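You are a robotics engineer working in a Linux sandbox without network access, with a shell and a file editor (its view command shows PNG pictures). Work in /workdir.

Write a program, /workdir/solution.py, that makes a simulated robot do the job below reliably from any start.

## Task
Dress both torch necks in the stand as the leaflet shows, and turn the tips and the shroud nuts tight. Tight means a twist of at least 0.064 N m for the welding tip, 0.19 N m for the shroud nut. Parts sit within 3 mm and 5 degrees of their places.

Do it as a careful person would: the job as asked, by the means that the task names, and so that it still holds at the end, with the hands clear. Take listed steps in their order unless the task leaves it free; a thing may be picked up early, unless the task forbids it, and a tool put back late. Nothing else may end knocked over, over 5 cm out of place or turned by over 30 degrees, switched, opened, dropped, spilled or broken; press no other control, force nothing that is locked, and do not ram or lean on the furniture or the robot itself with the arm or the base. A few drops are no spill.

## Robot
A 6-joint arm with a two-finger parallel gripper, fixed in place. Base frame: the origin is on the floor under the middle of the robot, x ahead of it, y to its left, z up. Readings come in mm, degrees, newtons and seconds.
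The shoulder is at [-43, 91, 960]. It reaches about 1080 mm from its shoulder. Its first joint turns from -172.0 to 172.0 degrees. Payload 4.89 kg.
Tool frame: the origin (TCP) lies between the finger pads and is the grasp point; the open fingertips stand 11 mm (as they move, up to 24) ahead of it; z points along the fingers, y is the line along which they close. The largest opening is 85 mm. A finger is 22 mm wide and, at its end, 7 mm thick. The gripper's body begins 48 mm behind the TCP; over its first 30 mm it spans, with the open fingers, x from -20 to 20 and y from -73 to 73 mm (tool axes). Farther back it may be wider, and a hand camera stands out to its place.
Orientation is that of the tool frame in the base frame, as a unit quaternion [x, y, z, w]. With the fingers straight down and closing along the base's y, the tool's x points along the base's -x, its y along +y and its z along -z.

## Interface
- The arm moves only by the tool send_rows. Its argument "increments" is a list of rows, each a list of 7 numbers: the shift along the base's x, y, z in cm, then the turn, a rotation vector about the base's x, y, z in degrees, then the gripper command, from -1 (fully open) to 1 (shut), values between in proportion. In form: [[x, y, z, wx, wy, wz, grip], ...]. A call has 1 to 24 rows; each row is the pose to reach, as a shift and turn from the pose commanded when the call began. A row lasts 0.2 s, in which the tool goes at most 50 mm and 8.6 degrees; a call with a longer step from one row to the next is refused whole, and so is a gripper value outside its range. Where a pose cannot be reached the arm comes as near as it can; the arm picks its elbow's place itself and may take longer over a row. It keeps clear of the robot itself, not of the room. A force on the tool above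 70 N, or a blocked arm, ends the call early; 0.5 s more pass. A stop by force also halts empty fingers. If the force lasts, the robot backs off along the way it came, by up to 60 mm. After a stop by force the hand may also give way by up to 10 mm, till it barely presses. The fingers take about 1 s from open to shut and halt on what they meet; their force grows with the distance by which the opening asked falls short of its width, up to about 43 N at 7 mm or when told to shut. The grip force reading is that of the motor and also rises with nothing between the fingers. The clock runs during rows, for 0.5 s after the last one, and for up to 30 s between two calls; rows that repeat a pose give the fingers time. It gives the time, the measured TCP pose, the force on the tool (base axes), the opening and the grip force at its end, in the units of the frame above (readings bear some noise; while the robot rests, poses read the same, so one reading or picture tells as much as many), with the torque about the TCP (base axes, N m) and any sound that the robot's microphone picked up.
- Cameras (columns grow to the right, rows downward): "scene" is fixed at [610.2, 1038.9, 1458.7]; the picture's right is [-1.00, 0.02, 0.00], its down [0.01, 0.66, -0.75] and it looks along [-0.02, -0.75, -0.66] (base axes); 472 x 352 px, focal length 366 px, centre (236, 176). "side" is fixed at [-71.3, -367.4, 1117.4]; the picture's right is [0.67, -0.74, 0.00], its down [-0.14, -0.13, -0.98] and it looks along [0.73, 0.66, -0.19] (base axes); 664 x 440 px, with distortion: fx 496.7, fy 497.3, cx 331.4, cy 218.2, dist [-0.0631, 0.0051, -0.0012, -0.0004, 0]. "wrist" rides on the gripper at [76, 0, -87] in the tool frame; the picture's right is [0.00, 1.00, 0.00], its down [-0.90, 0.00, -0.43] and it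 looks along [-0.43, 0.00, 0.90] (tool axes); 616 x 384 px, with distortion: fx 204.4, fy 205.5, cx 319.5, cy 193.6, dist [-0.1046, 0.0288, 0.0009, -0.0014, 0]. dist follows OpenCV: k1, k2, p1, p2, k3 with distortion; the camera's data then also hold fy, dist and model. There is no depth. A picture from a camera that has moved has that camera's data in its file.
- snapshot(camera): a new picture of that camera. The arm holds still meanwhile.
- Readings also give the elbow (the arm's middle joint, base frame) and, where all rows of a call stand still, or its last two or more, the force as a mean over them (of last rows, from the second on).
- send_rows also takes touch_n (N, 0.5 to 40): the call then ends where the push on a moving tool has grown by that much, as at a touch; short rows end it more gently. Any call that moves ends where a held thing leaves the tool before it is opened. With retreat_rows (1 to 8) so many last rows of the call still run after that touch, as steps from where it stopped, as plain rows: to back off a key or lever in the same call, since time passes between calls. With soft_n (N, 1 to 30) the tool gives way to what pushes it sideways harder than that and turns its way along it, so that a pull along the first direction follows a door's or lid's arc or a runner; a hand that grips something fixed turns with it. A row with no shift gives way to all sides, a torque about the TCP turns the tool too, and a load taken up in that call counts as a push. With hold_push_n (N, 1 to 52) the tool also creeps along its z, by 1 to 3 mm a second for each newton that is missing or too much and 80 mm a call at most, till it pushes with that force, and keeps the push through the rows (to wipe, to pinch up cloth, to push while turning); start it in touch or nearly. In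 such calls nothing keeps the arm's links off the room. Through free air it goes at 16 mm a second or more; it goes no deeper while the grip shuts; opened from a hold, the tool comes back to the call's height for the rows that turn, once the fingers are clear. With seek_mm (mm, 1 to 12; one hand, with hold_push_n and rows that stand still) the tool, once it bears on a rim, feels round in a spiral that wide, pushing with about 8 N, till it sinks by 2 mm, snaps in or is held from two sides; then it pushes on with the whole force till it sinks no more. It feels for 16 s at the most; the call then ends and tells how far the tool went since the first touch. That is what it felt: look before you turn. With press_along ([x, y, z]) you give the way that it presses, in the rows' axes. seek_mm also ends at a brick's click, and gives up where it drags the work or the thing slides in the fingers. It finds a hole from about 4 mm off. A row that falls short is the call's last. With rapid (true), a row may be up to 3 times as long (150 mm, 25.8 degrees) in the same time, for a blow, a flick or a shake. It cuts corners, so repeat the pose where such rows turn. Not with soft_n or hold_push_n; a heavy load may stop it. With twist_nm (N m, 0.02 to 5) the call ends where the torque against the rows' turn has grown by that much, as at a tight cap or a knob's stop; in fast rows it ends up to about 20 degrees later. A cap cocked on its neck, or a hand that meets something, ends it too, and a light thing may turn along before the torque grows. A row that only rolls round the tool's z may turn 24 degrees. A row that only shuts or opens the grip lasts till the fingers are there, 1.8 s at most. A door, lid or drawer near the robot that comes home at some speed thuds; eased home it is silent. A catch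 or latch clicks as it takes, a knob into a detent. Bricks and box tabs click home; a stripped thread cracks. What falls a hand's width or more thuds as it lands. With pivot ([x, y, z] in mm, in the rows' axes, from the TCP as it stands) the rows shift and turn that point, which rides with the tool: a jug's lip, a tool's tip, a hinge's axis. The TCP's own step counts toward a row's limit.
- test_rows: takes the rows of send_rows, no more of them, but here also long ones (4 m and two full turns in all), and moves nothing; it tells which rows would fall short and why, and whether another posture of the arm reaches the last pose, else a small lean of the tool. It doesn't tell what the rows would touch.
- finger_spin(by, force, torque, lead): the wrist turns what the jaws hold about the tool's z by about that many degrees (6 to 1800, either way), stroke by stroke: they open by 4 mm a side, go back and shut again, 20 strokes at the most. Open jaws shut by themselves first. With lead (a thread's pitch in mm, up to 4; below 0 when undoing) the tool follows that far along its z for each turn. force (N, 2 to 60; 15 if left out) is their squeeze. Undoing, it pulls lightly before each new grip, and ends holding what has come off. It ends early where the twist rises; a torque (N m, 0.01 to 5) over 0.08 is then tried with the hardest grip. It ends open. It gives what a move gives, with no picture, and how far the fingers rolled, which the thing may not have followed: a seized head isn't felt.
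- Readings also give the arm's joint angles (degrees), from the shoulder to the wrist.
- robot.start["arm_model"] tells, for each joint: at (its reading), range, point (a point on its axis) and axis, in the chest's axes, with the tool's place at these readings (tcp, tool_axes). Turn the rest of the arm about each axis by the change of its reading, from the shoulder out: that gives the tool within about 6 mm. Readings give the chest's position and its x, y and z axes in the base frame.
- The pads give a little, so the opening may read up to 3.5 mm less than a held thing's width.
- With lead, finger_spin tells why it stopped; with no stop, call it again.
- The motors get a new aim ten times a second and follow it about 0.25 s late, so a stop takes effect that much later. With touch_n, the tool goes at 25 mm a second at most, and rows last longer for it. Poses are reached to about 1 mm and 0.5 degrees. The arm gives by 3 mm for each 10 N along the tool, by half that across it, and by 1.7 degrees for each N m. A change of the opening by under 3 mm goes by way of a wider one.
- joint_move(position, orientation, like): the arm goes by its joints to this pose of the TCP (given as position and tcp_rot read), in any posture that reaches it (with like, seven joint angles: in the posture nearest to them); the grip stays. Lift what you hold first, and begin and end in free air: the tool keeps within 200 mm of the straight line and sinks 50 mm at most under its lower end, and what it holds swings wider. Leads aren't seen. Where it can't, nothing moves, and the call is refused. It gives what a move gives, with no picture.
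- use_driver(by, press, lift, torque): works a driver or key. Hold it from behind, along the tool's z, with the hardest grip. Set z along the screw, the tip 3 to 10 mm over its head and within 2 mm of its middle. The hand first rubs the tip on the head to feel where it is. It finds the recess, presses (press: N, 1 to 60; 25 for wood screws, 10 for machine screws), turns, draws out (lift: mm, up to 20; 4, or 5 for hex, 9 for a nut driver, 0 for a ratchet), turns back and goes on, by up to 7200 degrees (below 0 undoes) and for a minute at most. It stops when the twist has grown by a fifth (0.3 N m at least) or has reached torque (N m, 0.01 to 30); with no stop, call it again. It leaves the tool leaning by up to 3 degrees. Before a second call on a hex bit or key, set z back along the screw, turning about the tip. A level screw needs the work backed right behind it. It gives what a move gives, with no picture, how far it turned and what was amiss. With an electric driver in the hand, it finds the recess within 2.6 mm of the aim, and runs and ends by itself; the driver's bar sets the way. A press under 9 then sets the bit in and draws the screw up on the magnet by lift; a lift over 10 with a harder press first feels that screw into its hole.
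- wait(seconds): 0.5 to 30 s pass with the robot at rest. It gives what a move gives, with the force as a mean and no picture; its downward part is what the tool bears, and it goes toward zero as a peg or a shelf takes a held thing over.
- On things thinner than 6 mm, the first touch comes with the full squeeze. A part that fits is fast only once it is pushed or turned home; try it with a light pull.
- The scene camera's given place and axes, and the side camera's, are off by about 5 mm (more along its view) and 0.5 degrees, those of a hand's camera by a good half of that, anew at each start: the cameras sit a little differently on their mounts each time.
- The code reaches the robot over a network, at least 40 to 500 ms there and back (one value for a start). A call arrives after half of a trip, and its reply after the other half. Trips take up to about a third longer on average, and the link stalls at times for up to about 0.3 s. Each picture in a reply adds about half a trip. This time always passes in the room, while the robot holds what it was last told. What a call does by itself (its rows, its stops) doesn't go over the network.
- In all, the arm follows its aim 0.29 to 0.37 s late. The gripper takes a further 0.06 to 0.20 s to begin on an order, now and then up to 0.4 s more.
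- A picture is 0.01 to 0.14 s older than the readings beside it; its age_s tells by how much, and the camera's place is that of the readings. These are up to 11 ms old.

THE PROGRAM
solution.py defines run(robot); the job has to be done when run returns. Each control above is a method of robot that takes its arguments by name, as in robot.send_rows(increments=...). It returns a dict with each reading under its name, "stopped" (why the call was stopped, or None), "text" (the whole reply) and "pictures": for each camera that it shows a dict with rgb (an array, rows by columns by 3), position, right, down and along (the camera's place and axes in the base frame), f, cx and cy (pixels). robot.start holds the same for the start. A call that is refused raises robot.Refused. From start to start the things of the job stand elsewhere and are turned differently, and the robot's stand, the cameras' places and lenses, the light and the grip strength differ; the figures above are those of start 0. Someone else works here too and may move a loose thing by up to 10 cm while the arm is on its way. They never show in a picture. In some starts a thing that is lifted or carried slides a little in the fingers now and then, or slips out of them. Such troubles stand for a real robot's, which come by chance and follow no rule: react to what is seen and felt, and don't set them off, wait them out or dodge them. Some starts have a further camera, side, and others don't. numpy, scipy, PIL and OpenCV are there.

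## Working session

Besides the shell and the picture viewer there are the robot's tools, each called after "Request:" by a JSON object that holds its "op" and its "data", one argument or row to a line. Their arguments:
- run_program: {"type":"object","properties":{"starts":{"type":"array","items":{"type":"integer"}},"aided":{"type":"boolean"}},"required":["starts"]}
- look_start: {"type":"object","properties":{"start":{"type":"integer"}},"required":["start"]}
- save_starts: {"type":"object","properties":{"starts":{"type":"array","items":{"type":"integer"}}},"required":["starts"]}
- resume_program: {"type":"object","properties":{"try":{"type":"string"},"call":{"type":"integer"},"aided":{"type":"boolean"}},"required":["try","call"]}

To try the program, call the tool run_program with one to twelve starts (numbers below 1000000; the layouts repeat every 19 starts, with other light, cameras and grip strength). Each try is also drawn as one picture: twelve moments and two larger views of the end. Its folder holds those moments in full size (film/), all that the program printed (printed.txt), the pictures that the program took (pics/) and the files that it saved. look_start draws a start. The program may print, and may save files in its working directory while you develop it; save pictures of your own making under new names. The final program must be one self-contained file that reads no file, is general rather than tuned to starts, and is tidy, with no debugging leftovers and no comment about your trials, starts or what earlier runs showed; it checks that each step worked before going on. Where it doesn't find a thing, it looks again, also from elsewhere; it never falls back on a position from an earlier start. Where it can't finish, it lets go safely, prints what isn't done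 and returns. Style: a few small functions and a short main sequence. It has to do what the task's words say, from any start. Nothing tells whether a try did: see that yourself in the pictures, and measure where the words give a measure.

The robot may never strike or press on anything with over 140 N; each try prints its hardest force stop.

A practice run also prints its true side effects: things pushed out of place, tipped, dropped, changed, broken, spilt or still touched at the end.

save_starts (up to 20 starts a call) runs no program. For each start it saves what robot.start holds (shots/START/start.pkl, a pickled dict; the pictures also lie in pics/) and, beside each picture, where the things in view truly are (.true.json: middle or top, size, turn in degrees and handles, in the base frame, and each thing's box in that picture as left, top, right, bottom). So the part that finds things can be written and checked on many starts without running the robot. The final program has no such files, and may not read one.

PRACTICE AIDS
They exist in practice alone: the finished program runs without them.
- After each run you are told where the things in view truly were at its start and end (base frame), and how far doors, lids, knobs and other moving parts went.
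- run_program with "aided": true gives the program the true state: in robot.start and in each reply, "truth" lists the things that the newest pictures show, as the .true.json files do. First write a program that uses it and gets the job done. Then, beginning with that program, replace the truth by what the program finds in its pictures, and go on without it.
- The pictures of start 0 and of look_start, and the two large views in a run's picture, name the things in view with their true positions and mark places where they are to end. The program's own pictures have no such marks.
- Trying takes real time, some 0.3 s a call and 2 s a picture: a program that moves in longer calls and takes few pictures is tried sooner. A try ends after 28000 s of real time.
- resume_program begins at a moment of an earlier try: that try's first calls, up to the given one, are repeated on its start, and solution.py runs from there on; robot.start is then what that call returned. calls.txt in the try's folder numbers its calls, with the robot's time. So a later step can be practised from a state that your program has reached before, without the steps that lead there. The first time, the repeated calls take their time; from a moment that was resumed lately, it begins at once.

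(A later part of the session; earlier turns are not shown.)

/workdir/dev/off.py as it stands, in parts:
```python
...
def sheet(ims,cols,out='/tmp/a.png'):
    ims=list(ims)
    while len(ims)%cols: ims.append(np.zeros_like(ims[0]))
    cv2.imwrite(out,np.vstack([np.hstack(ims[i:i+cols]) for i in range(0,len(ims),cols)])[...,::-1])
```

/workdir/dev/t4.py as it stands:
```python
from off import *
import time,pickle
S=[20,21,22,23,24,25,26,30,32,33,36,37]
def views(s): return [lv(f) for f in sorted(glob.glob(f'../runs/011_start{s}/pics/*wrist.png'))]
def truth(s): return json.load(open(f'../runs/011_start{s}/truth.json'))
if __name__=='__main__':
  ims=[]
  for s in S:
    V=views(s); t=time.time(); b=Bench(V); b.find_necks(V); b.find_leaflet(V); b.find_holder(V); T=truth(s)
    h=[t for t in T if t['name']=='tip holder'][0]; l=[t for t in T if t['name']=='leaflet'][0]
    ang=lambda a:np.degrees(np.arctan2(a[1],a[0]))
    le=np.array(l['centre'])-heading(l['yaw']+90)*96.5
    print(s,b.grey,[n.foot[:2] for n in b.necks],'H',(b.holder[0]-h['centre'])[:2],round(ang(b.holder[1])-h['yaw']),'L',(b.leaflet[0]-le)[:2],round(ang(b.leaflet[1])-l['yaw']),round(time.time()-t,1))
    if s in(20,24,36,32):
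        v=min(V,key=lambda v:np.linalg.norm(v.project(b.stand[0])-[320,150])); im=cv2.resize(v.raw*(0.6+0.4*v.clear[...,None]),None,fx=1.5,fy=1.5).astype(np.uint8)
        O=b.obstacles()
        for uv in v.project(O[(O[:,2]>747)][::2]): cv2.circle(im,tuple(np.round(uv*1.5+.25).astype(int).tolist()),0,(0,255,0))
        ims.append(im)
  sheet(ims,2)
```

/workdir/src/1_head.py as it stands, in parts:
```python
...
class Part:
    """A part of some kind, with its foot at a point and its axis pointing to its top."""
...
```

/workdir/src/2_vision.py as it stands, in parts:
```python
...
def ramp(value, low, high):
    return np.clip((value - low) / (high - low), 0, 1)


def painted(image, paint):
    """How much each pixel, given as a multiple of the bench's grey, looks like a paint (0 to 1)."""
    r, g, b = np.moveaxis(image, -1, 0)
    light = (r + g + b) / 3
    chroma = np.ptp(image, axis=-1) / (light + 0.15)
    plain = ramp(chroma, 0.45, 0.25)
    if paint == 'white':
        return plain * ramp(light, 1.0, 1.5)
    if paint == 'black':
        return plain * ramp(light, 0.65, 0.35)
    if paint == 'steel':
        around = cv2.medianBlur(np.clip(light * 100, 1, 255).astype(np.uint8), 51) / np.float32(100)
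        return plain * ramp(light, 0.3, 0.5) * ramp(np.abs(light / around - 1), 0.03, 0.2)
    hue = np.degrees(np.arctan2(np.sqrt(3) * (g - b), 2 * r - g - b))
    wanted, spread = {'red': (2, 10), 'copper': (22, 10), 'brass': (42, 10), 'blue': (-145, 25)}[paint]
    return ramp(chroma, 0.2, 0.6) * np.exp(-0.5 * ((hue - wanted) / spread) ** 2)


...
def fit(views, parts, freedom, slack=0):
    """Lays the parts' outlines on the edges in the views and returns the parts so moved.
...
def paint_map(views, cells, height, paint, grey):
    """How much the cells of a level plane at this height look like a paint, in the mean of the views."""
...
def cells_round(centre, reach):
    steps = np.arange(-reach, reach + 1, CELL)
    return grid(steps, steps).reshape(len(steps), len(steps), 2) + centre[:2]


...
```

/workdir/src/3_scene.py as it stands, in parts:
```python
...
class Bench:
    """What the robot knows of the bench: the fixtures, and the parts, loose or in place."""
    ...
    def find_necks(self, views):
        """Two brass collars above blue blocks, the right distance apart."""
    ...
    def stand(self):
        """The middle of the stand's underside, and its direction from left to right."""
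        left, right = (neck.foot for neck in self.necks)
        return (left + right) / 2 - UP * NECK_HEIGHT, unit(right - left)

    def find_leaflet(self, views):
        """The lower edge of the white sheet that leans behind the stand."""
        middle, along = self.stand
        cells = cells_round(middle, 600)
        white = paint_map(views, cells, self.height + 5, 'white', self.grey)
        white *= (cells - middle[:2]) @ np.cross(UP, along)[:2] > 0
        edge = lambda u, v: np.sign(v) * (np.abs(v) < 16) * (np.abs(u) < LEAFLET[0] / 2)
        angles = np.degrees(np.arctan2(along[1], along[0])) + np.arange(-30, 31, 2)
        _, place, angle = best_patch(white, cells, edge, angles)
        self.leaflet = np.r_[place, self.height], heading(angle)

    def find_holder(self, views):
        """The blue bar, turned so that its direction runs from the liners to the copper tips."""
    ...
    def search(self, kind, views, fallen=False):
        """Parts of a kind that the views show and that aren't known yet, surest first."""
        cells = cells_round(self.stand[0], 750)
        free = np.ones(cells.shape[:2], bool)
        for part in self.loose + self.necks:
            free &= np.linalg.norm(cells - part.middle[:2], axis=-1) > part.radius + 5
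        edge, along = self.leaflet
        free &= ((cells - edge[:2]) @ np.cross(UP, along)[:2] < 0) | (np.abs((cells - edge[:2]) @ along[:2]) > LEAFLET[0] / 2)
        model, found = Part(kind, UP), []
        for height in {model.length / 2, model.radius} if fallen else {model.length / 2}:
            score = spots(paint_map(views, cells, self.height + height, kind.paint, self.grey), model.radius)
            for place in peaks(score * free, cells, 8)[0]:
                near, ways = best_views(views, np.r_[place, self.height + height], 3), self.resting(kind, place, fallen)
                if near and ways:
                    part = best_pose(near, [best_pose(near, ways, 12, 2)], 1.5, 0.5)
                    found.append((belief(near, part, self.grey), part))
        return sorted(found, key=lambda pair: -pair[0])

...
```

```bash
cd /workdir/src; python3 - <<'E'
s=open('2_vision.py').read()
s=s.replace('''    if paint == 'white':''','''    if paint == 'bench':
        return ramp(chroma, 0.16, 0.08) * ramp(np.abs(light - 0.97), 0.3, 0.2)
    if paint == 'white':''')
open('2_vision.py','w').write(s)
s=open('3_scene.py').read()
s=s.replace('''    def find_leaflet(self''','''    def find_top(self, views):
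        """The cells of the bench top: the plain grey round the stand, with all that stands on it."""
        self.cells = cells_round(self.stand[0], 810)
        plain = gaussian_filter(paint_map(views, self.cells, self.height, 'bench', self.grey), 2) > 0.7
        _, labels = cv2.connectedComponents(cv2.erode(plain.astype(np.uint8), np.ones((11, 11))))
        near = labels[(np.linalg.norm(self.cells - self.stand[0][:2], axis=-1) < 300) & (labels > 0)]
        self.top = cv2.dilate((labels == np.bincount(near).argmax()).astype(np.uint8), np.ones((11, 11)))
        self.top = cv2.fillConvexPoly(self.top, cv2.convexHull(cv2.findNonZero(self.top)), 1) > 0

    def find_leaflet(self''')
s=s.replace('''        cells = cells_round(self.stand[0], 750)
        free = np.ones(cells.shape[:2], bool)
''','''        cells, free = self.cells, self.top.copy()
''')
open('3_scene.py','w').write(s)
E
cd ../dev; cat > t5.py <<'E'
from t4 import *
K={k.name:k for k in STEPS}; ims=[]
for s in S:
    V=views(s); t=time.time(); b=Bench(V); b.find_necks(V); T=truth(s)
    P=[Part(K[t['name']],t['centre'][:2]+[740]) for t in T if t['name'] in('insulator ring','gas shroud','spatter guard')]
    F=np.zeros((6,6*len(P)+6)); F[:,-6:]=np.diag([4,4,4,.5,.5,.5]); fit(V,P,F,5)
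    b.find_top(V); b.find_leaflet(V); b.find_holder(V)
    ims.append(cv2.resize(np.dstack([b.top*255,paint_map(V,b.cells,740,'bench',b.grey)*255,paint_map(V,b.cells,747,'steel',b.grey)*255]).astype(np.uint8)[::-1,::-1],None,fx=.55,fy=.55))
    t=time.time(); out=[]
    for k in (RING,SHROUD,GUARD,DIFFUSER,NUT):
        F=b.search(k,V); good=[];bad=[0];err=0
        for c in [t['centre'] for t in T if t['name']==k.name]:
            m=[(sc,p) for sc,p in F if np.linalg.norm(p.middle-c)<9]
            good.append(m[0][0] if m else 0)
            if m: b.loose.append(m[0][1]); err=max(err,np.linalg.norm(m[0][1].middle-c))
        bad+=[sc for sc,p in F if min(np.linalg.norm(p.middle-t['centre']) for t in T if t['name']==k.name)>=9]
        out.append('%.2f/%.2f e%.0f'%(min(good),max(bad),err))
    print(s,'  '.join(out),round(time.time()-t,1),V[0].mount)
sheet(ims,6)
E
python3 t5.py
```

```text
20 0.59/0.19 e0  0.49/0.12 e1  0.60/0.41 e1  0.00/0.30 e0  0.00/0.20 e2 4.2 [ 2.61 -0.8   3.01  0.35 -0.15  0.22]
21 0.61/0.25 e0  0.52/0.10 e1  0.58/0.48 e1  0.00/0.27 e0  0.00/0.24 e8 4.3 [ 3.57 -2.01 -0.56  0.39 -0.1  -0.18]
22 0.54/0.14 e1  0.60/0.12 e1  0.46/0.42 e1  0.00/0.28 e0  0.00/0.34 e0 3.8 [-0.96  5.18  0.54 -0.17 -0.4  -0.27]
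23 0.55/0.17 e0  0.58/0.12 e1  0.50/0.49 e0  0.00/0.35 e0  0.00/0.27 e0 3.8 [ 0.78  2.39 -5.73  0.4   0.15 -0.18]
24 0.53/0.19 e1  0.56/0.13 e1  0.55/0.50 e1  0.00/0.29 e0  0.00/0.31 e4 3.9 [ 0.03  2.12 -0.14 -0.01  0.01  0.17]
25 0.57/0.13 e1  0.62/0.13 e1  0.61/0.37 e1  0.00/0.28 e0  0.00/0.28 e0 3.9 [ 1.72 -2.29 -2.27  0.1   0.21 -0.13]
26 0.57/0.14 e1  0.55/0.14 e1  0.47/0.51 e2  0.00/0.33 e0  0.41/0.21 e7 3.8 [-2.59  1.62 -5.47  0.27 -0.09 -0.03]
30 0.61/0.35 e0  0.57/0.13 e1  0.62/0.41 e1  0.00/0.32 e0  0.00/0.29 e0 3.6 [ 1.62 -0.37  4.27 -0.18 -0.07 -0.28]
32 0.57/0.14 e1  0.60/0.14 e1  0.63/0.46 e0  0.00/0.29 e0  0.00/0.30 e3 4.0 [ 2.24  0.99  3.18 -0.02  0.09 -0.09]
33 0.56/0.21 e1  0.57/0.14 e1  0.53/0.42 e1  0.00/0.32 e0  0.00/0.28 e1 4.3 [-1.71  1.56 -6.47  0.31  0.07 -0.19]
36 0.58/0.13 e0  0.61/0.12 e1  0.60/0.36 e0  0.00/0.33 e0  0.00/0.21 e0 3.9 [ 3.83  0.12 -0.88 -0.04 -0.18  0.04]
37 0.54/0.15 e1  0.59/0.09 e1  0.60/0.43 e0  0.00/0.31 e0  0.00/0.28 e3 4.0 [ 1.36  2.48  3.12 -0.3   0.1   0.27]
```

View /tmp/a.png

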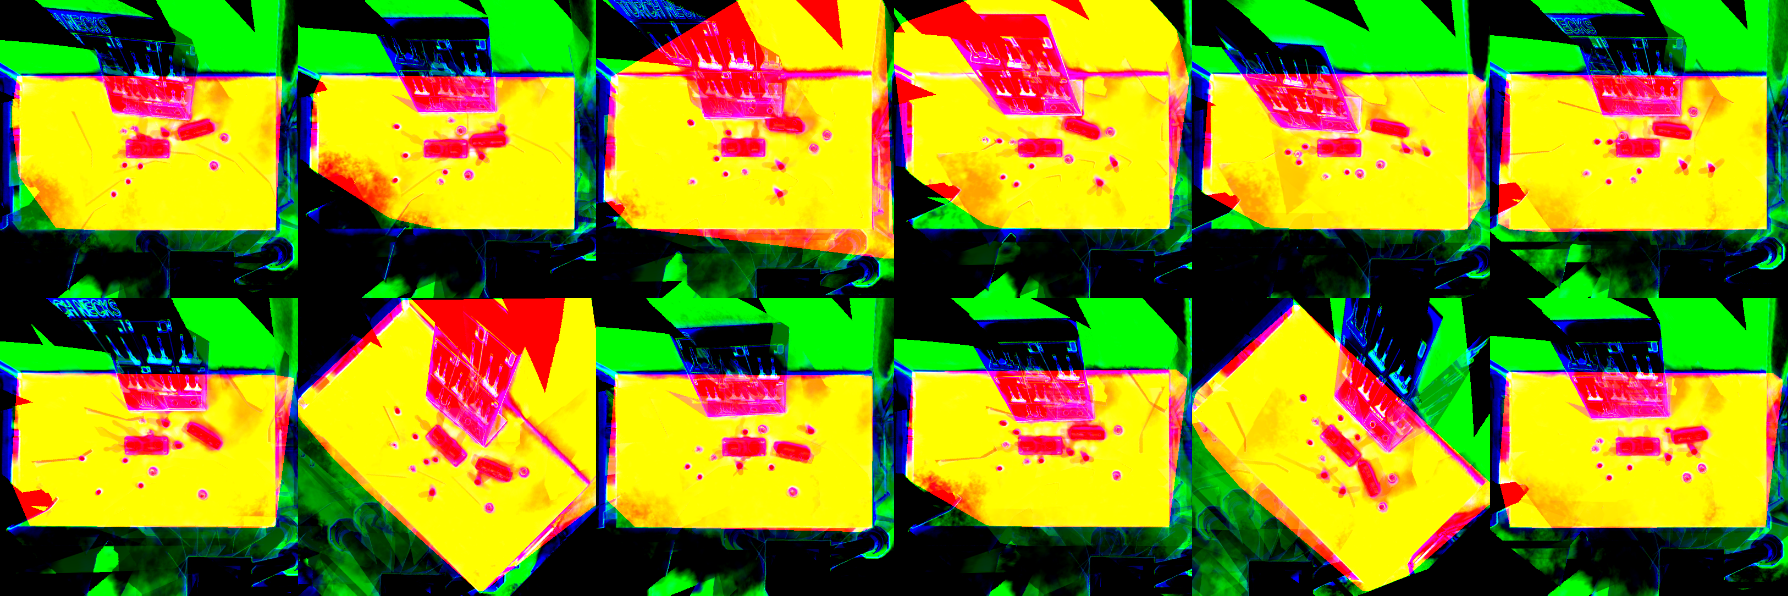

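```bash
cd /workdir; ls; ls src dev runs; cat src/1_head.py
```

```text
dev
pics
runs
shots
solution.py
src
start0
dev:
cam.py
col.py
exp_base.py
lay.py
m1.py
m2.py
m3.py
mont.py
off.py
sv.py
t1.py
t2.py
t3.py
t4.py
t5.py
vis.py

runs:
002_start1
003_start0
004_start0
005_start0
006_start0
007_start0
008_start0
009_start0
010_start0
010_start19
011_start20
011_start21
011_start22
011_start23
011_start24
011_start25
011_start26
011_start30
011_start32
011_start33
011_start36
011_start37
012_start40
012_start41
012_start42
012_start43
012_start44
012_start45
012_start46
012_start47
012_start48
012_start50
012_start51
012_start52
013_start40
013_start42
013_start43
013_start44
013_start45
013_start46
013_start47
013_start48
013_start50
013_start51
014_start41
014_start42
014_start47

src:
1_head.py
2_vision.py
3_scene.py
"""Dress both torch necks in the stand, step by step as the leaflet shows.

The hand camera finds the stand, the tip holder, the leaflet and the parts. Each part is
measured again from close by, carried over, measured in the fingers and lowered onto its
neck. Tips and nuts are then turned tight. Lengths are in mm and angles in degrees.
"""
from collections import namedtuple

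import cv2
import numpy as np
from scipy.ndimage import gaussian_filter, maximum_filter, median_filter
from scipy.optimize import least_squares
from scipy.spatial.transform import Rotation as Rot

UP = np.array([0.0, 0.0, 1.0])

# A turned part: its outer profile as (radius, height) from the foot up, the radius of its bore
# at foot and top, and its paint. It is gripped `width` wide at the height `hold`. Its foot
# enters the close fit at `mouth` and comes to rest at `seat`, both counted from the neck's top.
Kind = namedtuple('Kind', 'name outer bore paint hold width mouth seat', defaults=[None] * 4)
LINER = Kind('neck liner', [(2.5, 0), (2.5, 44), (4, 44.1), (4, 56)], (0, 0), 'white', 50.5, 8, 0, -64)
RING = Kind('insulator ring', [(11, 0), (11, 14)], (7.6, 7.6), 'red', 7, 22, 0, -36)
DIFFUSER = Kind('gas diffuser', [(11, 0), (11, 20)], (7.6, 7.6), 'white', 9, 22, 0, -22)
TIP = Kind('welding tip', [(3.8, 0), (3.8, 7), (6.4, 7.1), (6.4, 24), (5.6, 24.1), (3.5, 41)], (0, 0),
           'copper', 14.5, 12, 0, -7)
GUARD = Kind('spatter guard', [(11, 0), (11, 14)], (7.6, 7.6), 'black', 7, 22, 17, -2)
SHROUD = Kind('gas shroud', [(16, 0), (16, 3), (14.5, 3.1), (14.5, 52), (10.5, 73)], (12, 7.5),
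              'copper', 34, 29, 12, -36)
NUT = Kind('shroud nut', [(20.5, 0), (20.5, 15)], (16.5, 15), 'steel', 6.5, 41, 16, -40)
NECK = Kind('neck', [(12.5, -93), (12.5, -45), (16, -44.9), (16, -36), (6.8, -35.9), (6.8, 0)], (4.2, 4.2), 'brass')
STEPS = [LINER, RING, DIFFUSER, TIP, GUARD, SHROUD, NUT]

BENCH_HEIGHT = 740      # nominal; measured anew from the necks
NECK_HEIGHT, NECK_SPACING = 136, 120
PLATE, BLOCK, HOLDER = (230, 94, 8), (50, 50, 43), (180, 44, 48)     # length, width, height
HOLDER_PITCH = 45
LEAFLET = (420, 193, 265)                                            # width, lean, height
CELL = 3                # of the maps made from the pictures


class Trouble(Exception):
    """A step went wrong; the message tells how."""


def unit(v):
    v = np.asarray(v, float)
    return v / np.maximum(np.linalg.norm(v, axis=-1, keepdims=True), 1e-9)


def heading(angle):
    return np.array([np.cos(np.radians(angle)), np.sin(np.radians(angle)), 0.0])


def turn(axis, angle):
    return Rot.from_rotvec(np.asarray(axis, float) * angle, degrees=True)


def square_to(axis):
    """A unit vector at right angles to the axis, level where the axis isn't upright."""
    return unit(np.cross(UP, axis) if abs(axis[2]) < 0.99 else np.cross(axis, [1.0, 0.0, 0.0]))


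def grid(*ranges):
    return np.stack(np.meshgrid(*ranges, indexing='ij'), -1).reshape(-1, len(ranges))


class Part:
    """A part of some kind, with its foot at a point and its axis pointing to its top."""

    def __init__(self, kind, foot, axis=UP, across=None):
        self.kind, self.foot, self.axis = kind, np.array(foot, float), unit(axis)
        self.across = across
        self.length = kind.outer[-1][1]
        self.radius = max(r for r, _ in kind.outer)
        self.middle = self.at(self.length / 2)

    def at(self, height):
        return self.foot + self.axis * height

    def moved(self, shift, rotation=Rot.identity(), pivot=None):
        pivot = self.middle if pivot is None else pivot
        return Part(self.kind, rotation.apply(self.foot - pivot) + pivot + shift, rotation.apply(self.axis), self.across)

    def surface(self, step=4.0):
        """Points all over the outside."""
        r, z = np.array(self.kind.outer, float).T
        heights = np.union1d(z, np.arange(z[0], z[-1], step))
        u = square_to(self.axis)
        a = np.linspace(0, 2 * np.pi, int(6.3 * self.radius / step) + 4, endpoint=False)[:, None]
        circle = np.cos(a) * u + np.sin(a) * np.cross(self.axis, u)
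        return np.vstack([self.at(h) + np.interp(h, z, r) * circle for h in heights])

    def outline(self, eye, step=1.2):
        """The rims and flanks that show from the eye, as points and their directions."""
        r, z = np.array(self.kind.outer, float).T
        e = eye - self.foot
        u = unit(e - (e @ self.axis) * self.axis + 1e-6)
        frame = np.array([u, np.cross(self.axis, u), self.axis])
        e = frame @ e
        bends = np.r_[1, np.abs(np.diff(np.arctan2(np.diff(r), np.diff(z)))), 1]
        rims = list(zip(r[bends > 0.5], z[bends > 0.5])) + [(b, h) for b, h in zip(self.kind.bore, z[[0, -1]]) if b]
        points, directions = [], []
        for radius, height in rims:
            a = np.linspace(0, 2 * np.pi, int(np.clip(6.3 * radius / step, 12, 60)), endpoint=False)
            points.append(np.c_[radius * np.cos(a), radius * np.sin(a), height + 0 * a])
            directions.append(np.c_[-np.sin(a), np.cos(a), 0 * a])
        for r0, z0, r1, z1 in zip(r, z, r[1:], z[1:]):
            c = (r0 + (r1 - r0) / (z1 - z0) * (e[2] - z0)) / max(e[0], 1e-3)
            if z1 - z0 > 4 and abs(c) < 0.97:
                t = np.linspace(0.1, 0.9, max(3, int((z1 - z0) * e[0] / np.linalg.norm(e) / step)))[:, None]
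                for side in np.array([[c, s * np.sqrt(1 - c * c), 0] for s in (-1, 1)]):
                    start, end = side * r0 + UP * z0, side * r1 + UP * z1
                    points.append(start + t * (end - start))
                    directions.append(np.tile(unit(end - start), (len(t), 1)))
        points, directions = np.vstack(points), np.vstack(directions)
        rays = points[:, None] + unit(e - points)[:, None] * np.arange(1.0, 90)[:, None]
        off, height = np.hypot(rays[..., 0], rays[..., 1]), rays[..., 2]
        hidden = (off < np.interp(height, z, r, 0, 0) - 0.15) & (off > np.interp(height, z[[0, -1]], self.kind.bore))
        shown = ~hidden.any(1)
        return self.foot + points[shown] @ frame, directions[shown] @ frame


def fingertip(width):
    """How far the fingertips stand ahead of the TCP at this opening."""
    return np.sqrt(57.15 ** 2 - (width / 2 - 5.7) ** 2) - 33.1


def hand_boxes(width):
    """Boxes round the +y half of the hand, in the tool frame, as (lowest, highest) corners."""
    y, z = width / 2, fingertip(width)
    return np.array([
        [(-11, y, z - 7), (11, y + 8, z)],                    # fingertip
        [(-11, y, z - 38), (11, y + 15, z - 7)],              # pad
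        [(-20, y, z - 54), (20, y + 30, z - 36)],             # knuckle
        [(-20, y, -50), (20, min(y + 45, 73), z - 52)],       # links
        [(-21, 0, -100), (21, 73, -48)],                      # palm
        [(-42, 0, -290), (42, 42, -78)],                      # body and wrist
        [(-58, 0, -122), (100, 20, -76)],                     # camera and bracket
    ], float)
```

```bash
cd /workdir; cat src/2_vision.py
```

```text
# ---------------------------------------------------------------- seeing

class View:
    """A picture of the hand camera. `mount` corrects the camera's given place and axes."""

    def __init__(self, picture, position, rotation, width, mount):
        self.image = cv2.GaussianBlur(picture['rgb'].astype(np.float32), (0, 0), 0.6)
        self.given_eye = np.array(picture['position'], float)
        self.given_axes = Rot.from_matrix([picture['right'], picture['down'], picture['along']]).as_matrix()
        self.focal = np.array([picture['f'], picture.get('fy', picture['f'])])
        self.centre = np.array([picture['cx'], picture['cy']])
        self.lens = np.array(picture.get('dist', np.zeros(5)), float)
        self.paints = {}
        self.remount(mount)
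        self.frame = np.pad(np.ones(np.subtract(self.image.shape[:2], 6), np.float32), 3)
        self.clear = self.frame.copy()
        for box in hand_boxes(width)[:5]:
            for mirror in ([1, 1, 1], [1, -1, 1]):
                uv = self.project(position + rotation.apply(grid(*box.T) * mirror))
                cv2.fillConvexPoly(self.clear, cv2.convexHull(np.round(uv).astype(np.int32)), 0)

    def remount(self, mount):
        self.mount = mount
        self.eye = self.given_eye + mount[:3] @ self.given_axes
        self.axes = Rot.from_rotvec(mount[3:], degrees=True).as_matrix() @ self.given_axes
        return self

    def project(self, points):
        q = (points - self.eye) @ self.axes.T
        depth = np.maximum(q[..., 2], 1e-3)
        x, y = np.clip(q[..., 0] / depth, -3, 3), np.clip(q[..., 1] / depth, -3, 3)
        k1, k2, p1, p2, k3 = self.lens
        r2 = x * x + y * y
        gain = 1 + r2 * (k1 + r2 * (k2 + r2 * k3))
        return self.centre + self.focal * np.stack([x * gain + 2 * p1 * x * y + p2 * (r2 + 2 * x * x),
                                                    y * gain + p1 * (r2 + 2 * y * y) + 2 * p2 * x * y], -1)

    def normals(self, points, directions):
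        """Where an outline shows in the picture, and its normals there."""
        uv = self.project(points)
        along = unit(self.project(points + 0.1 * directions) - uv)
        return uv, np.stack([-along[..., 1], along[..., 0]], -1)

    def shows(self, points):
        return sample(self.clear, self.project(points))

    def likeness(self, paint, grey, uv):
        if paint not in self.paints:
            self.paints[paint] = painted(self.image / grey, paint).astype(np.float32)
        return sample(self.paints[paint], uv)


def sample(image, uv):
    flat = np.asarray(uv, np.float32).reshape(-1, 2)
    rows = np.pad(flat, ((0, -len(flat) % 1024), (0, 0))).reshape(-1, 1024, 2)
    values = cv2.remap(image, rows, None, cv2.INTER_LINEAR, borderMode=cv2.BORDER_REPLICATE)
    return values.reshape(-1, *image.shape[2:])[:len(flat)].reshape((*uv.shape[:-1], *image.shape[2:]))


def ramp(value, low, high):
    return np.clip((value - low) / (high - low), 0, 1)


def painted(image, paint):
    """How much each pixel, given as a multiple of the bench's grey, looks like a paint (0 to 1)."""
    r, g, b = np.moveaxis(image, -1, 0)
    light = (r + g + b) / 3
    chroma = np.ptp(image, axis=-1) / (light + 0.15)
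    plain = ramp(chroma, 0.45, 0.25)
    if paint == 'bench':
        return ramp(chroma, 0.16, 0.08) * ramp(np.abs(light - 0.97), 0.3, 0.2)
    if paint == 'white':
        return plain * ramp(light, 1.0, 1.5)
    if paint == 'black':
        return plain * ramp(light, 0.65, 0.35)
    if paint == 'steel':
        around = cv2.medianBlur(np.clip(light * 100, 1, 255).astype(np.uint8), 51) / np.float32(100)
        return plain * ramp(light, 0.3, 0.5) * ramp(np.abs(light / around - 1), 0.03, 0.2)
    hue = np.degrees(np.arctan2(np.sqrt(3) * (g - b), 2 * r - g - b))
    wanted, spread = {'red': (2, 10), 'copper': (22, 10), 'brass': (42, 10), 'blue': (-145, 25)}[paint]
    return ramp(chroma, 0.2, 0.6) * np.exp(-0.5 * ((hue - wanted) / spread) ** 2)


def contrast(view, uv, direction):
    return np.linalg.norm(sample(view.image, uv + 0.7 * direction) - sample(view.image, uv - 0.7 * direction), axis=-1)


def match(views, part, shifts=np.zeros((1, 3)), step=1.2):
    """How well the part's outline lies on edges in the views, for each shift of the part (0 to 1)."""
    total, weight = 0, 0
    for view in views:
        uv, normal = view.normals(*part.outline(view.eye, step))
        uv = uv + (view.project(part.middle + shifts) - view.project(part.middle))[:, None]
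        across, along = contrast(view, uv, normal), contrast(view, uv, normal[:, ::-1] * [1, -1])
        shown = sample(view.clear, uv)
        total += (shown * np.maximum(across - along, 0) / (across + 12)).mean(1)
        weight += shown.mean(1)
    return total / np.maximum(weight, 0.6)


def nearest_edges(view, uv, normal, reach):
    """Moves outline points along their normals onto the edges within reach (px), and weighs them."""
    s = np.arange(-reach - 0.75, reach + 0.76, 0.25)
    colour = sample(view.image, uv[:, None] + s[:, None] * normal[:, None])
    slope, s = np.linalg.norm(colour[:, 4:] - colour[:, :-4], axis=-1), s[3:-3]
    before, here, after = slope[:, :-2], slope[:, 1:-1], slope[:, 2:]
    merit = here * (here >= before) * (here > after) * np.exp(-0.5 * (s / (0.6 * reach)) ** 2)
    best = np.arange(len(uv)), merit.argmax(1)
    between = 0.5 * (before - after)[best] / np.minimum((before - 2 * here + after)[best], -1e-6)
    offset = s[best[1]] + 0.25 * np.clip(between, -0.5, 0.5)
    return uv + offset[:, None] * normal, (merit[best] > 0) * here[best] / (here[best] + 10) * sample(view.clear, uv)


def pixel_shift(view, uv, normal, reach):
    """The shift in the picture, within reach (px), that lays an outline best on edges."""
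    shifts = grid(*[np.arange(-reach, reach + 0.1, 0.75)] * 2)
    strength = contrast(view, uv + shifts[:, None], normal)
    return shifts[(strength / (strength + 20)).mean(1).argmax()]


def fit(views, parts, freedom, slack=0):
    """Lays the parts' outlines on the edges in the views and returns the parts so moved.

    Each row of `freedom` is one way in which things may be off, at its likely size: a shift and
    a turn for each part, then for the camera's mount. `slack` (px) widens the first search.
    """
    mount = views[0].mount

    def posed(x):
        *twists, remount = (x @ freedom).reshape(-1, 6)
        for view in views:
            view.remount(mount + remount)
        return [(t[:3], Rot.from_rotvec(t[3:], degrees=True)) for t in twists]

    def misfit(x):
        moves, errors = posed(x), [0.5 * x]
        for view, i, points, normal, edges, weight in sightings:
            uv = view.project(moves[i][1].apply(points) + parts[i].middle + moves[i][0])
            errors.append(((uv - edges) * normal).sum(1) * weight)
        return np.concatenate(errors)

    def robust(z):
        rho = np.array([np.log1p(z), 1 / (1 + z), -1 / (1 + z) ** 2])
        rho[:, :len(x)] = np.array([z, 1 + 0 * z, 0 * z])[:, :len(x)]
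        return rho

    x = np.zeros(len(freedom))
    for reach in (2.5, 2, 1.5, 1.2):
        sightings = []
        for i, (shift, rotation) in enumerate(posed(x)):
            part = parts[i].moved(shift, rotation)
            for view in views:
                points, directions = part.outline(view.eye)
                uv, normal = view.normals(points, directions)
                uv = uv + (pixel_shift(view, uv, normal, slack) if slack else 0)
                sightings.append((view, i, rotation.inv().apply(points - part.middle), normal,
                                  *nearest_edges(view, uv, normal, reach)))
        x, slack = least_squares(misfit, x, loss=robust, f_scale=0.3, max_nfev=15).x, 0
    return [part.moved(*move) for part, move in zip(parts, posed(x))]


def best_views(views, point, count):
    """The views that show a point from nearest by."""
    showing = [view for view in views if view.shows(point + 12 * np.vstack([np.eye(3), -np.eye(3)])).mean() > 0.6]
    return sorted(showing, key=lambda view: np.linalg.norm(view.eye - point))[:count]


def best_pose(views, guesses, reach, step):
    """Of the guesses, each shifted about on the level, the one that matches the views best."""
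    shifts = grid(*[np.arange(-reach, reach + 0.1, step)] * 2, [0.0])
    scores = np.array([match(views, guess, shifts, 2.0) for guess in guesses])
    i, k = np.unravel_index(scores.argmax(), scores.shape)
    return guesses[i].moved(shifts[k])


def belief(views, part, grey):
    """How sure it is that the part is there, by outline and paint (0 to 1)."""
    body = part.middle + (part.surface() - part.middle) * 0.85
    paint = np.mean([view.likeness(part.kind.paint, grey, view.project(body)).mean() for view in views])
    return match(views, part)[0] * ramp(paint, 0.0, 0.3)


def paint_map(views, cells, height, paint, grey):
    """How much the cells of a level plane at this height look like a paint, in the mean of the views."""
    points = np.dstack([cells, np.full(cells.shape[:2], float(height))])
    total, weight = 0, 1e-6
    for view in views:
        uv = view.project(points)
        near = sample(view.clear, uv) / np.linalg.norm(points - view.eye, axis=-1) ** 2 * 300 ** 2
        total, weight = total + near * view.likeness(paint, grey, uv), weight + near
    return (total / weight).astype(np.float32)


def cells_round(centre, reach):
    steps = np.arange(-reach, reach + 1, CELL)
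    return grid(steps, steps).reshape(len(steps), len(steps), 2) + centre[:2]


def spots(likeness, radius):
    """Stands out where the map has a blob of about this radius."""
    return gaussian_filter(likeness, 0.5 * radius / CELL) - gaussian_filter(likeness, 1.5 * radius / CELL)


def peaks(score, cells, count):
    """The places of the map's highest peaks, best first, and their values."""
    tops = (score == maximum_filter(score, 7)) & (score > 0)
    order = np.argsort(-score[tops])[:count]
    return cells[tops][order], score[tops][order]


def best_patch(likeness, cells, pattern, angles):
    """The place and heading at which a pattern, a function of (along, across), fits the map best."""
    offsets, results = cells_round(np.zeros(2), 240), []
    for angle in angles:
        kernel = pattern(offsets @ heading(angle)[:2], offsets @ heading(angle + 90)[:2]).astype(np.float32)
        score = cv2.filter2D(likeness, -1, kernel / np.maximum(kernel, 0).sum(), borderType=cv2.BORDER_CONSTANT)
        results.append((score.max(), cells.reshape(-1, 2)[score.argmax()], angle))
    return max(results, key=lambda result: result[0])
```

```bash
cd /workdir; cat src/3_scene.py; cat dev/off.py; cat dev/t4.py; cat dev/t5.py
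```

```text
# ---------------------------------------------------------------- the bench and what is on it

def box_surface(base, along, size):
    """Points on the top and sides of a box that stands on the point `base`."""
    lattice = grid(*[np.linspace(-0.5, 0.5, int(side / 6) + 2) for side in size])
    lattice = lattice[(np.abs(lattice[:, :2]).max(1) > 0.499) | (lattice[:, 2] > 0.499)]
    return base + (lattice + UP / 2) * size @ np.array([along, np.cross(UP, along), UP])


class Bench:
    """What the robot knows of the bench: the fixtures, and the parts, loose or in place."""

    def __init__(self, views):
        colours = np.vstack([view.image[view.clear > 0][::7] for view in views])
        plain = colours[np.ptp(colours, axis=1) < 0.25 * colours.mean(1)]
        self.grey = np.median(plain, axis=0).astype(np.float32)
        self.height = BENCH_HEIGHT
        self.necks, self.loose, self.placed = [], [], []
        self.holder = self.leaflet = None

    def find_necks(self, views):
        """Two brass collars above blue blocks, the right distance apart."""
        cells = cells_round(np.array([500, 0]), 810)
        collars = spots(paint_map(views, cells, self.height + 100, 'brass', self.grey), 16)
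        blocks = gaussian_filter(paint_map(views, cells, self.height + BLOCK[2], 'blue', self.grey), 15 / CELL)
        places, scores = peaks(collars * blocks, cells, 6)
        pairs = [(min(scores[i], scores[j]), i, j) for i in range(len(places)) for j in range(i)
                 if abs(np.linalg.norm(places[i] - places[j]) - NECK_SPACING) < 12]
        if pairs and max(pairs)[0] > 0.02:
            left_first = sorted(places[list(max(pairs)[1:])], key=lambda p: -np.arctan2(p[1], p[0]))
            self.necks = [Part(NECK, [*p, self.height + NECK_HEIGHT]) for p in left_first]
        return self.necks

    @property
    def stand(self):
        """The middle of the stand's underside, and its direction from left to right."""
        left, right = (neck.foot for neck in self.necks)
        return (left + right) / 2 - UP * NECK_HEIGHT, unit(right - left)

    def find_top(self, views):
        """The cells of the bench top: the plain grey round the stand, with all that stands on it."""
        self.cells = cells_round(self.stand[0], 810)
        plain = gaussian_filter(paint_map(views, self.cells, self.height, 'bench', self.grey), 2) > 0.7
        _, labels = cv2.connectedComponents(cv2.erode(plain.astype(np.uint8), np.ones((11, 11))))
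        near = labels[(np.linalg.norm(self.cells - self.stand[0][:2], axis=-1) < 300) & (labels > 0)]
        self.top = cv2.dilate((labels == np.bincount(near).argmax()).astype(np.uint8), np.ones((11, 11)))
        self.top = cv2.fillConvexPoly(self.top, cv2.convexHull(cv2.findNonZero(self.top)), 1) > 0

    def find_leaflet(self, views):
        """The lower edge of the white sheet that leans behind the stand."""
        middle, along = self.stand
        cells = cells_round(middle, 600)
        white = paint_map(views, cells, self.height + 5, 'white', self.grey)
        white *= (cells - middle[:2]) @ np.cross(UP, along)[:2] > 0
        edge = lambda u, v: np.sign(v) * (np.abs(v) < 16) * (np.abs(u) < LEAFLET[0] / 2)
        angles = np.degrees(np.arctan2(along[1], along[0])) + np.arange(-30, 31, 2)
        _, place, angle = best_patch(white, cells, edge, angles)
        self.leaflet = np.r_[place, self.height], heading(angle)

    def find_holder(self, views):
        """The blue bar, turned so that its direction runs from the liners to the copper tips."""
        cells = cells_round(self.stand[0], 600)
        blue = paint_map(views, cells, self.height + HOLDER[2], 'blue', self.grey) ** 2
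        for neck in self.necks:
            blue *= np.linalg.norm(cells - neck.foot[:2], axis=-1) > 45
        inside = lambda u, v, margin: (np.abs(u) < HOLDER[0] / 2 + margin) & (np.abs(v) < HOLDER[1] / 2 + margin)
        score, place, angle = best_patch(blue, cells, lambda u, v: 2.0 * inside(u, v, 0) - inside(u, v, 12), range(0, 180, 2))
        if score > 0.15:
            beyond = place + np.outer(np.arange(-80, 81), heading(angle)[:2])[None]
            copper = paint_map(views, beyond, self.height + HOLDER[2] + 17, 'copper', self.grey)[0]
            self.holder = np.r_[place, self.height], heading(angle if copper[80:].sum() > copper[:80].sum() else angle + 180)

    def in_holder(self, kind):
        """Where liners or tips stand in the holder."""
        if self.holder is None or kind not in (LINER, TIP):
            return []
        middle, along = self.holder
        top, step = middle + UP * (HOLDER[2] - kind.outer[1][1]), along * HOLDER_PITCH * (1 if kind is TIP else -1)
        return [Part(kind, top + step * k, UP, along if kind is TIP else None) for k in (0.5, 1.5)]

    def resting(self, kind, place, fallen):
        """The ways in which a part can rest on the bench or on the stand's plate at a place."""
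        middle, along = self.stand
        on_plate = np.all(np.abs([along[:2], np.cross(UP, along)[:2]] @ (place - middle[:2])) < np.divide(PLATE[:2], 2))
        upright = Part(kind, np.r_[place, self.height + PLATE[2] * on_plate])
        ways = [] if kind in (LINER, TIP) else [upright]
        if fallen:
            symmetric = kind.bore[0] == kind.bore[1] > 0
            down = UP * (upright.radius - upright.length / 2)
            ways += [upright.moved(down, turn(heading(a), 90)) for a in range(0, 180 if symmetric else 360, 10)]
            if kind in (SHROUD, NUT):
                ways.append(upright.moved(0, turn(heading(0), 180)))
        return ways

    def search(self, kind, views, fallen=False):
        """Parts of a kind that the views show and that aren't known yet, surest first."""
        cells, free = self.cells, self.top.copy()
        for part in self.loose + self.necks:
            free &= np.linalg.norm(cells - part.middle[:2], axis=-1) > part.radius + 5
        edge, along = self.leaflet
        free &= ((cells - edge[:2]) @ np.cross(UP, along)[:2] < 0) | (np.abs((cells - edge[:2]) @ along[:2]) > LEAFLET[0] / 2)
        model, found = Part(kind, UP), []
        for height in {model.length / 2, model.radius} if fallen else {model.length / 2}:
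            score = spots(paint_map(views, cells, self.height + height, kind.paint, self.grey), model.radius)
            for place in peaks(score * free, cells, 8)[0]:
                near, ways = best_views(views, np.r_[place, self.height + height], 3), self.resting(kind, place, fallen)
                if near and ways:
                    part = best_pose(near, [best_pose(near, ways, 12, 2)], 1.5, 0.5)
                    found.append((belief(near, part, self.grey), part))
        return sorted(found, key=lambda pair: -pair[0])

    def obstacles(self, without=None):
        """Points on the surface of everything that stands on the bench."""
        clouds = [part.surface() for part in self.necks + self.placed + self.loose if part is not without]
        middle, along = self.stand
        clouds.append(box_surface(middle, along, PLATE))
        clouds += [box_surface(neck.foot - UP * NECK_HEIGHT, along, BLOCK) for neck in self.necks]
        if self.holder:
            clouds.append(box_surface(*self.holder, HOLDER))
        if self.leaflet:
            edge, along = self.leaflet
            lattice = grid(np.linspace(-0.55, 0.55, 32), np.linspace(0, 1, 24))
            clouds.append(edge + lattice @ [along * LEAFLET[0], np.cross(UP, along) * LEAFLET[1] + UP * LEAFLET[2]])
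        return np.vstack(clouds)


"offline harness"
import glob,json,sys,os,numpy as np,cv2
src=''.join(open(f).read() for f in sorted(glob.glob('/workdir/src/[1-9]_*.py')))
exec(compile(src,'src','exec'))
np.set_printoptions(suppress=True,linewidth=170,precision=2)
CAM=np.array([[0,1,0],[-0.9,0,-0.43],[-0.43,0,0.9]]); CAM=Rot.from_matrix(CAM).as_matrix()
def lv(path,width=85,mount=np.zeros(6)):
    path=path.replace('.png',''); c=json.load(open(path+'.json')); c['rgb']=cv2.imread(path+'.png')[...,::-1].copy()
    A=np.array([c['right'],c['down'],c['along']]); R=Rot.from_matrix(A.T@CAM); p=np.array(c['position'])-R.apply([76,0,-87])
    v=View(c,p,R,width,np.array(mount,float)); v.p,v.R,v.raw,v.name=p,R,c['rgb'],os.path.basename(path); return v
def crop(v,parts,half=40,s=4,at=None,col=(0,255,0)):
    c=np.round(v.project(parts[0].middle if at is None else at)).astype(int)
    M=np.array([[s,0,-(c[0]-half)*s],[0,s,-(c[1]-half)*s]],float)
    im=cv2.warpAffine(v.raw,M,(2*half*s,2*half*s),flags=cv2.INTER_CUBIC)
    for p in parts:
        for uv in v.project(p.outline(v.eye,2.0)[0]):
            cv2.circle(im,tuple(np.round((uv*s+M[:,2])*4).astype(int).tolist()),2,col,-1,cv2.LINE_AA,2)
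    cv2.putText(im,v.name[:3],(3,14),0,0.5,(255,255,0),1)
    return im
def sheet(ims,cols,out='/tmp/a.png'):
    ims=list(ims)
    while len(ims)%cols: ims.append(np.zeros_like(ims[0]))
    cv2.imwrite(out,np.vstack([np.hstack(ims[i:i+cols]) for i in range(0,len(ims),cols)])[...,::-1])
from off import *
import time,pickle
S=[20,21,22,23,24,25,26,30,32,33,36,37]
def views(s): return [lv(f) for f in sorted(glob.glob(f'../runs/011_start{s}/pics/*wrist.png'))]
def truth(s): return json.load(open(f'../runs/011_start{s}/truth.json'))
if __name__=='__main__':
  ims=[]
  for s in S:
    V=views(s); t=time.time(); b=Bench(V); b.find_necks(V); b.find_leaflet(V); b.find_holder(V); T=truth(s)
    h=[t for t in T if t['name']=='tip holder'][0]; l=[t for t in T if t['name']=='leaflet'][0]
    ang=lambda a:np.degrees(np.arctan2(a[1],a[0]))
    le=np.array(l['centre'])-heading(l['yaw']+90)*96.5
    print(s,b.grey,[n.foot[:2] for n in b.necks],'H',(b.holder[0]-h['centre'])[:2],round(ang(b.holder[1])-h['yaw']),'L',(b.leaflet[0]-le)[:2],round(ang(b.leaflet[1])-l['yaw']),round(time.time()-t,1))
    if s in(20,24,36,32):
        v=min(V,key=lambda v:np.linalg.norm(v.project(b.stand[0])-[320,150])); im=cv2.resize(v.raw*(0.6+0.4*v.clear[...,None]),None,fx=1.5,fy=1.5).astype(np.uint8)
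        O=b.obstacles()
        for uv in v.project(O[(O[:,2]>747)][::2]): cv2.circle(im,tuple(np.round(uv*1.5+.25).astype(int).tolist()),0,(0,255,0))
        ims.append(im)
  sheet(ims,2)
from t4 import *
K={k.name:k for k in STEPS}; ims=[]
for s in S:
    V=views(s); t=time.time(); b=Bench(V); b.find_necks(V); T=truth(s)
    P=[Part(K[t['name']],t['centre'][:2]+[740]) for t in T if t['name'] in('insulator ring','gas shroud','spatter guard')]
    F=np.zeros((6,6*len(P)+6)); F[:,-6:]=np.diag([4,4,4,.5,.5,.5]); fit(V,P,F,5)
    b.find_top(V); b.find_leaflet(V); b.find_holder(V)
    ims.append(cv2.resize(np.dstack([b.top*255,paint_map(V,b.cells,740,'bench',b.grey)*255,paint_map(V,b.cells,747,'steel',b.grey)*255]).astype(np.uint8)[::-1,::-1],None,fx=.55,fy=.55))
    t=time.time(); out=[]
    for k in (RING,SHROUD,GUARD,DIFFUSER,NUT):
        F=b.search(k,V); good=[];bad=[0];err=0
        for c in [t['centre'] for t in T if t['name']==k.name]:
            m=[(sc,p) for sc,p in F if np.linalg.norm(p.middle-c)<9]
            good.append(m[0][0] if m else 0)
            if m: b.loose.append(m[0][1]); err=max(err,np.linalg.norm(m[0][1].middle-c))
        bad+=[sc for sc,p in F if min(np.linalg.norm(p.middle-t['centre']) for t in T if t['name']==k.name)>=9]
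        out.append('%.2f/%.2f e%.0f'%(min(good),max(bad),err))
    print(s,'  '.join(out),round(time.time()-t,1),V[0].mount)
sheet(ims,6)
```

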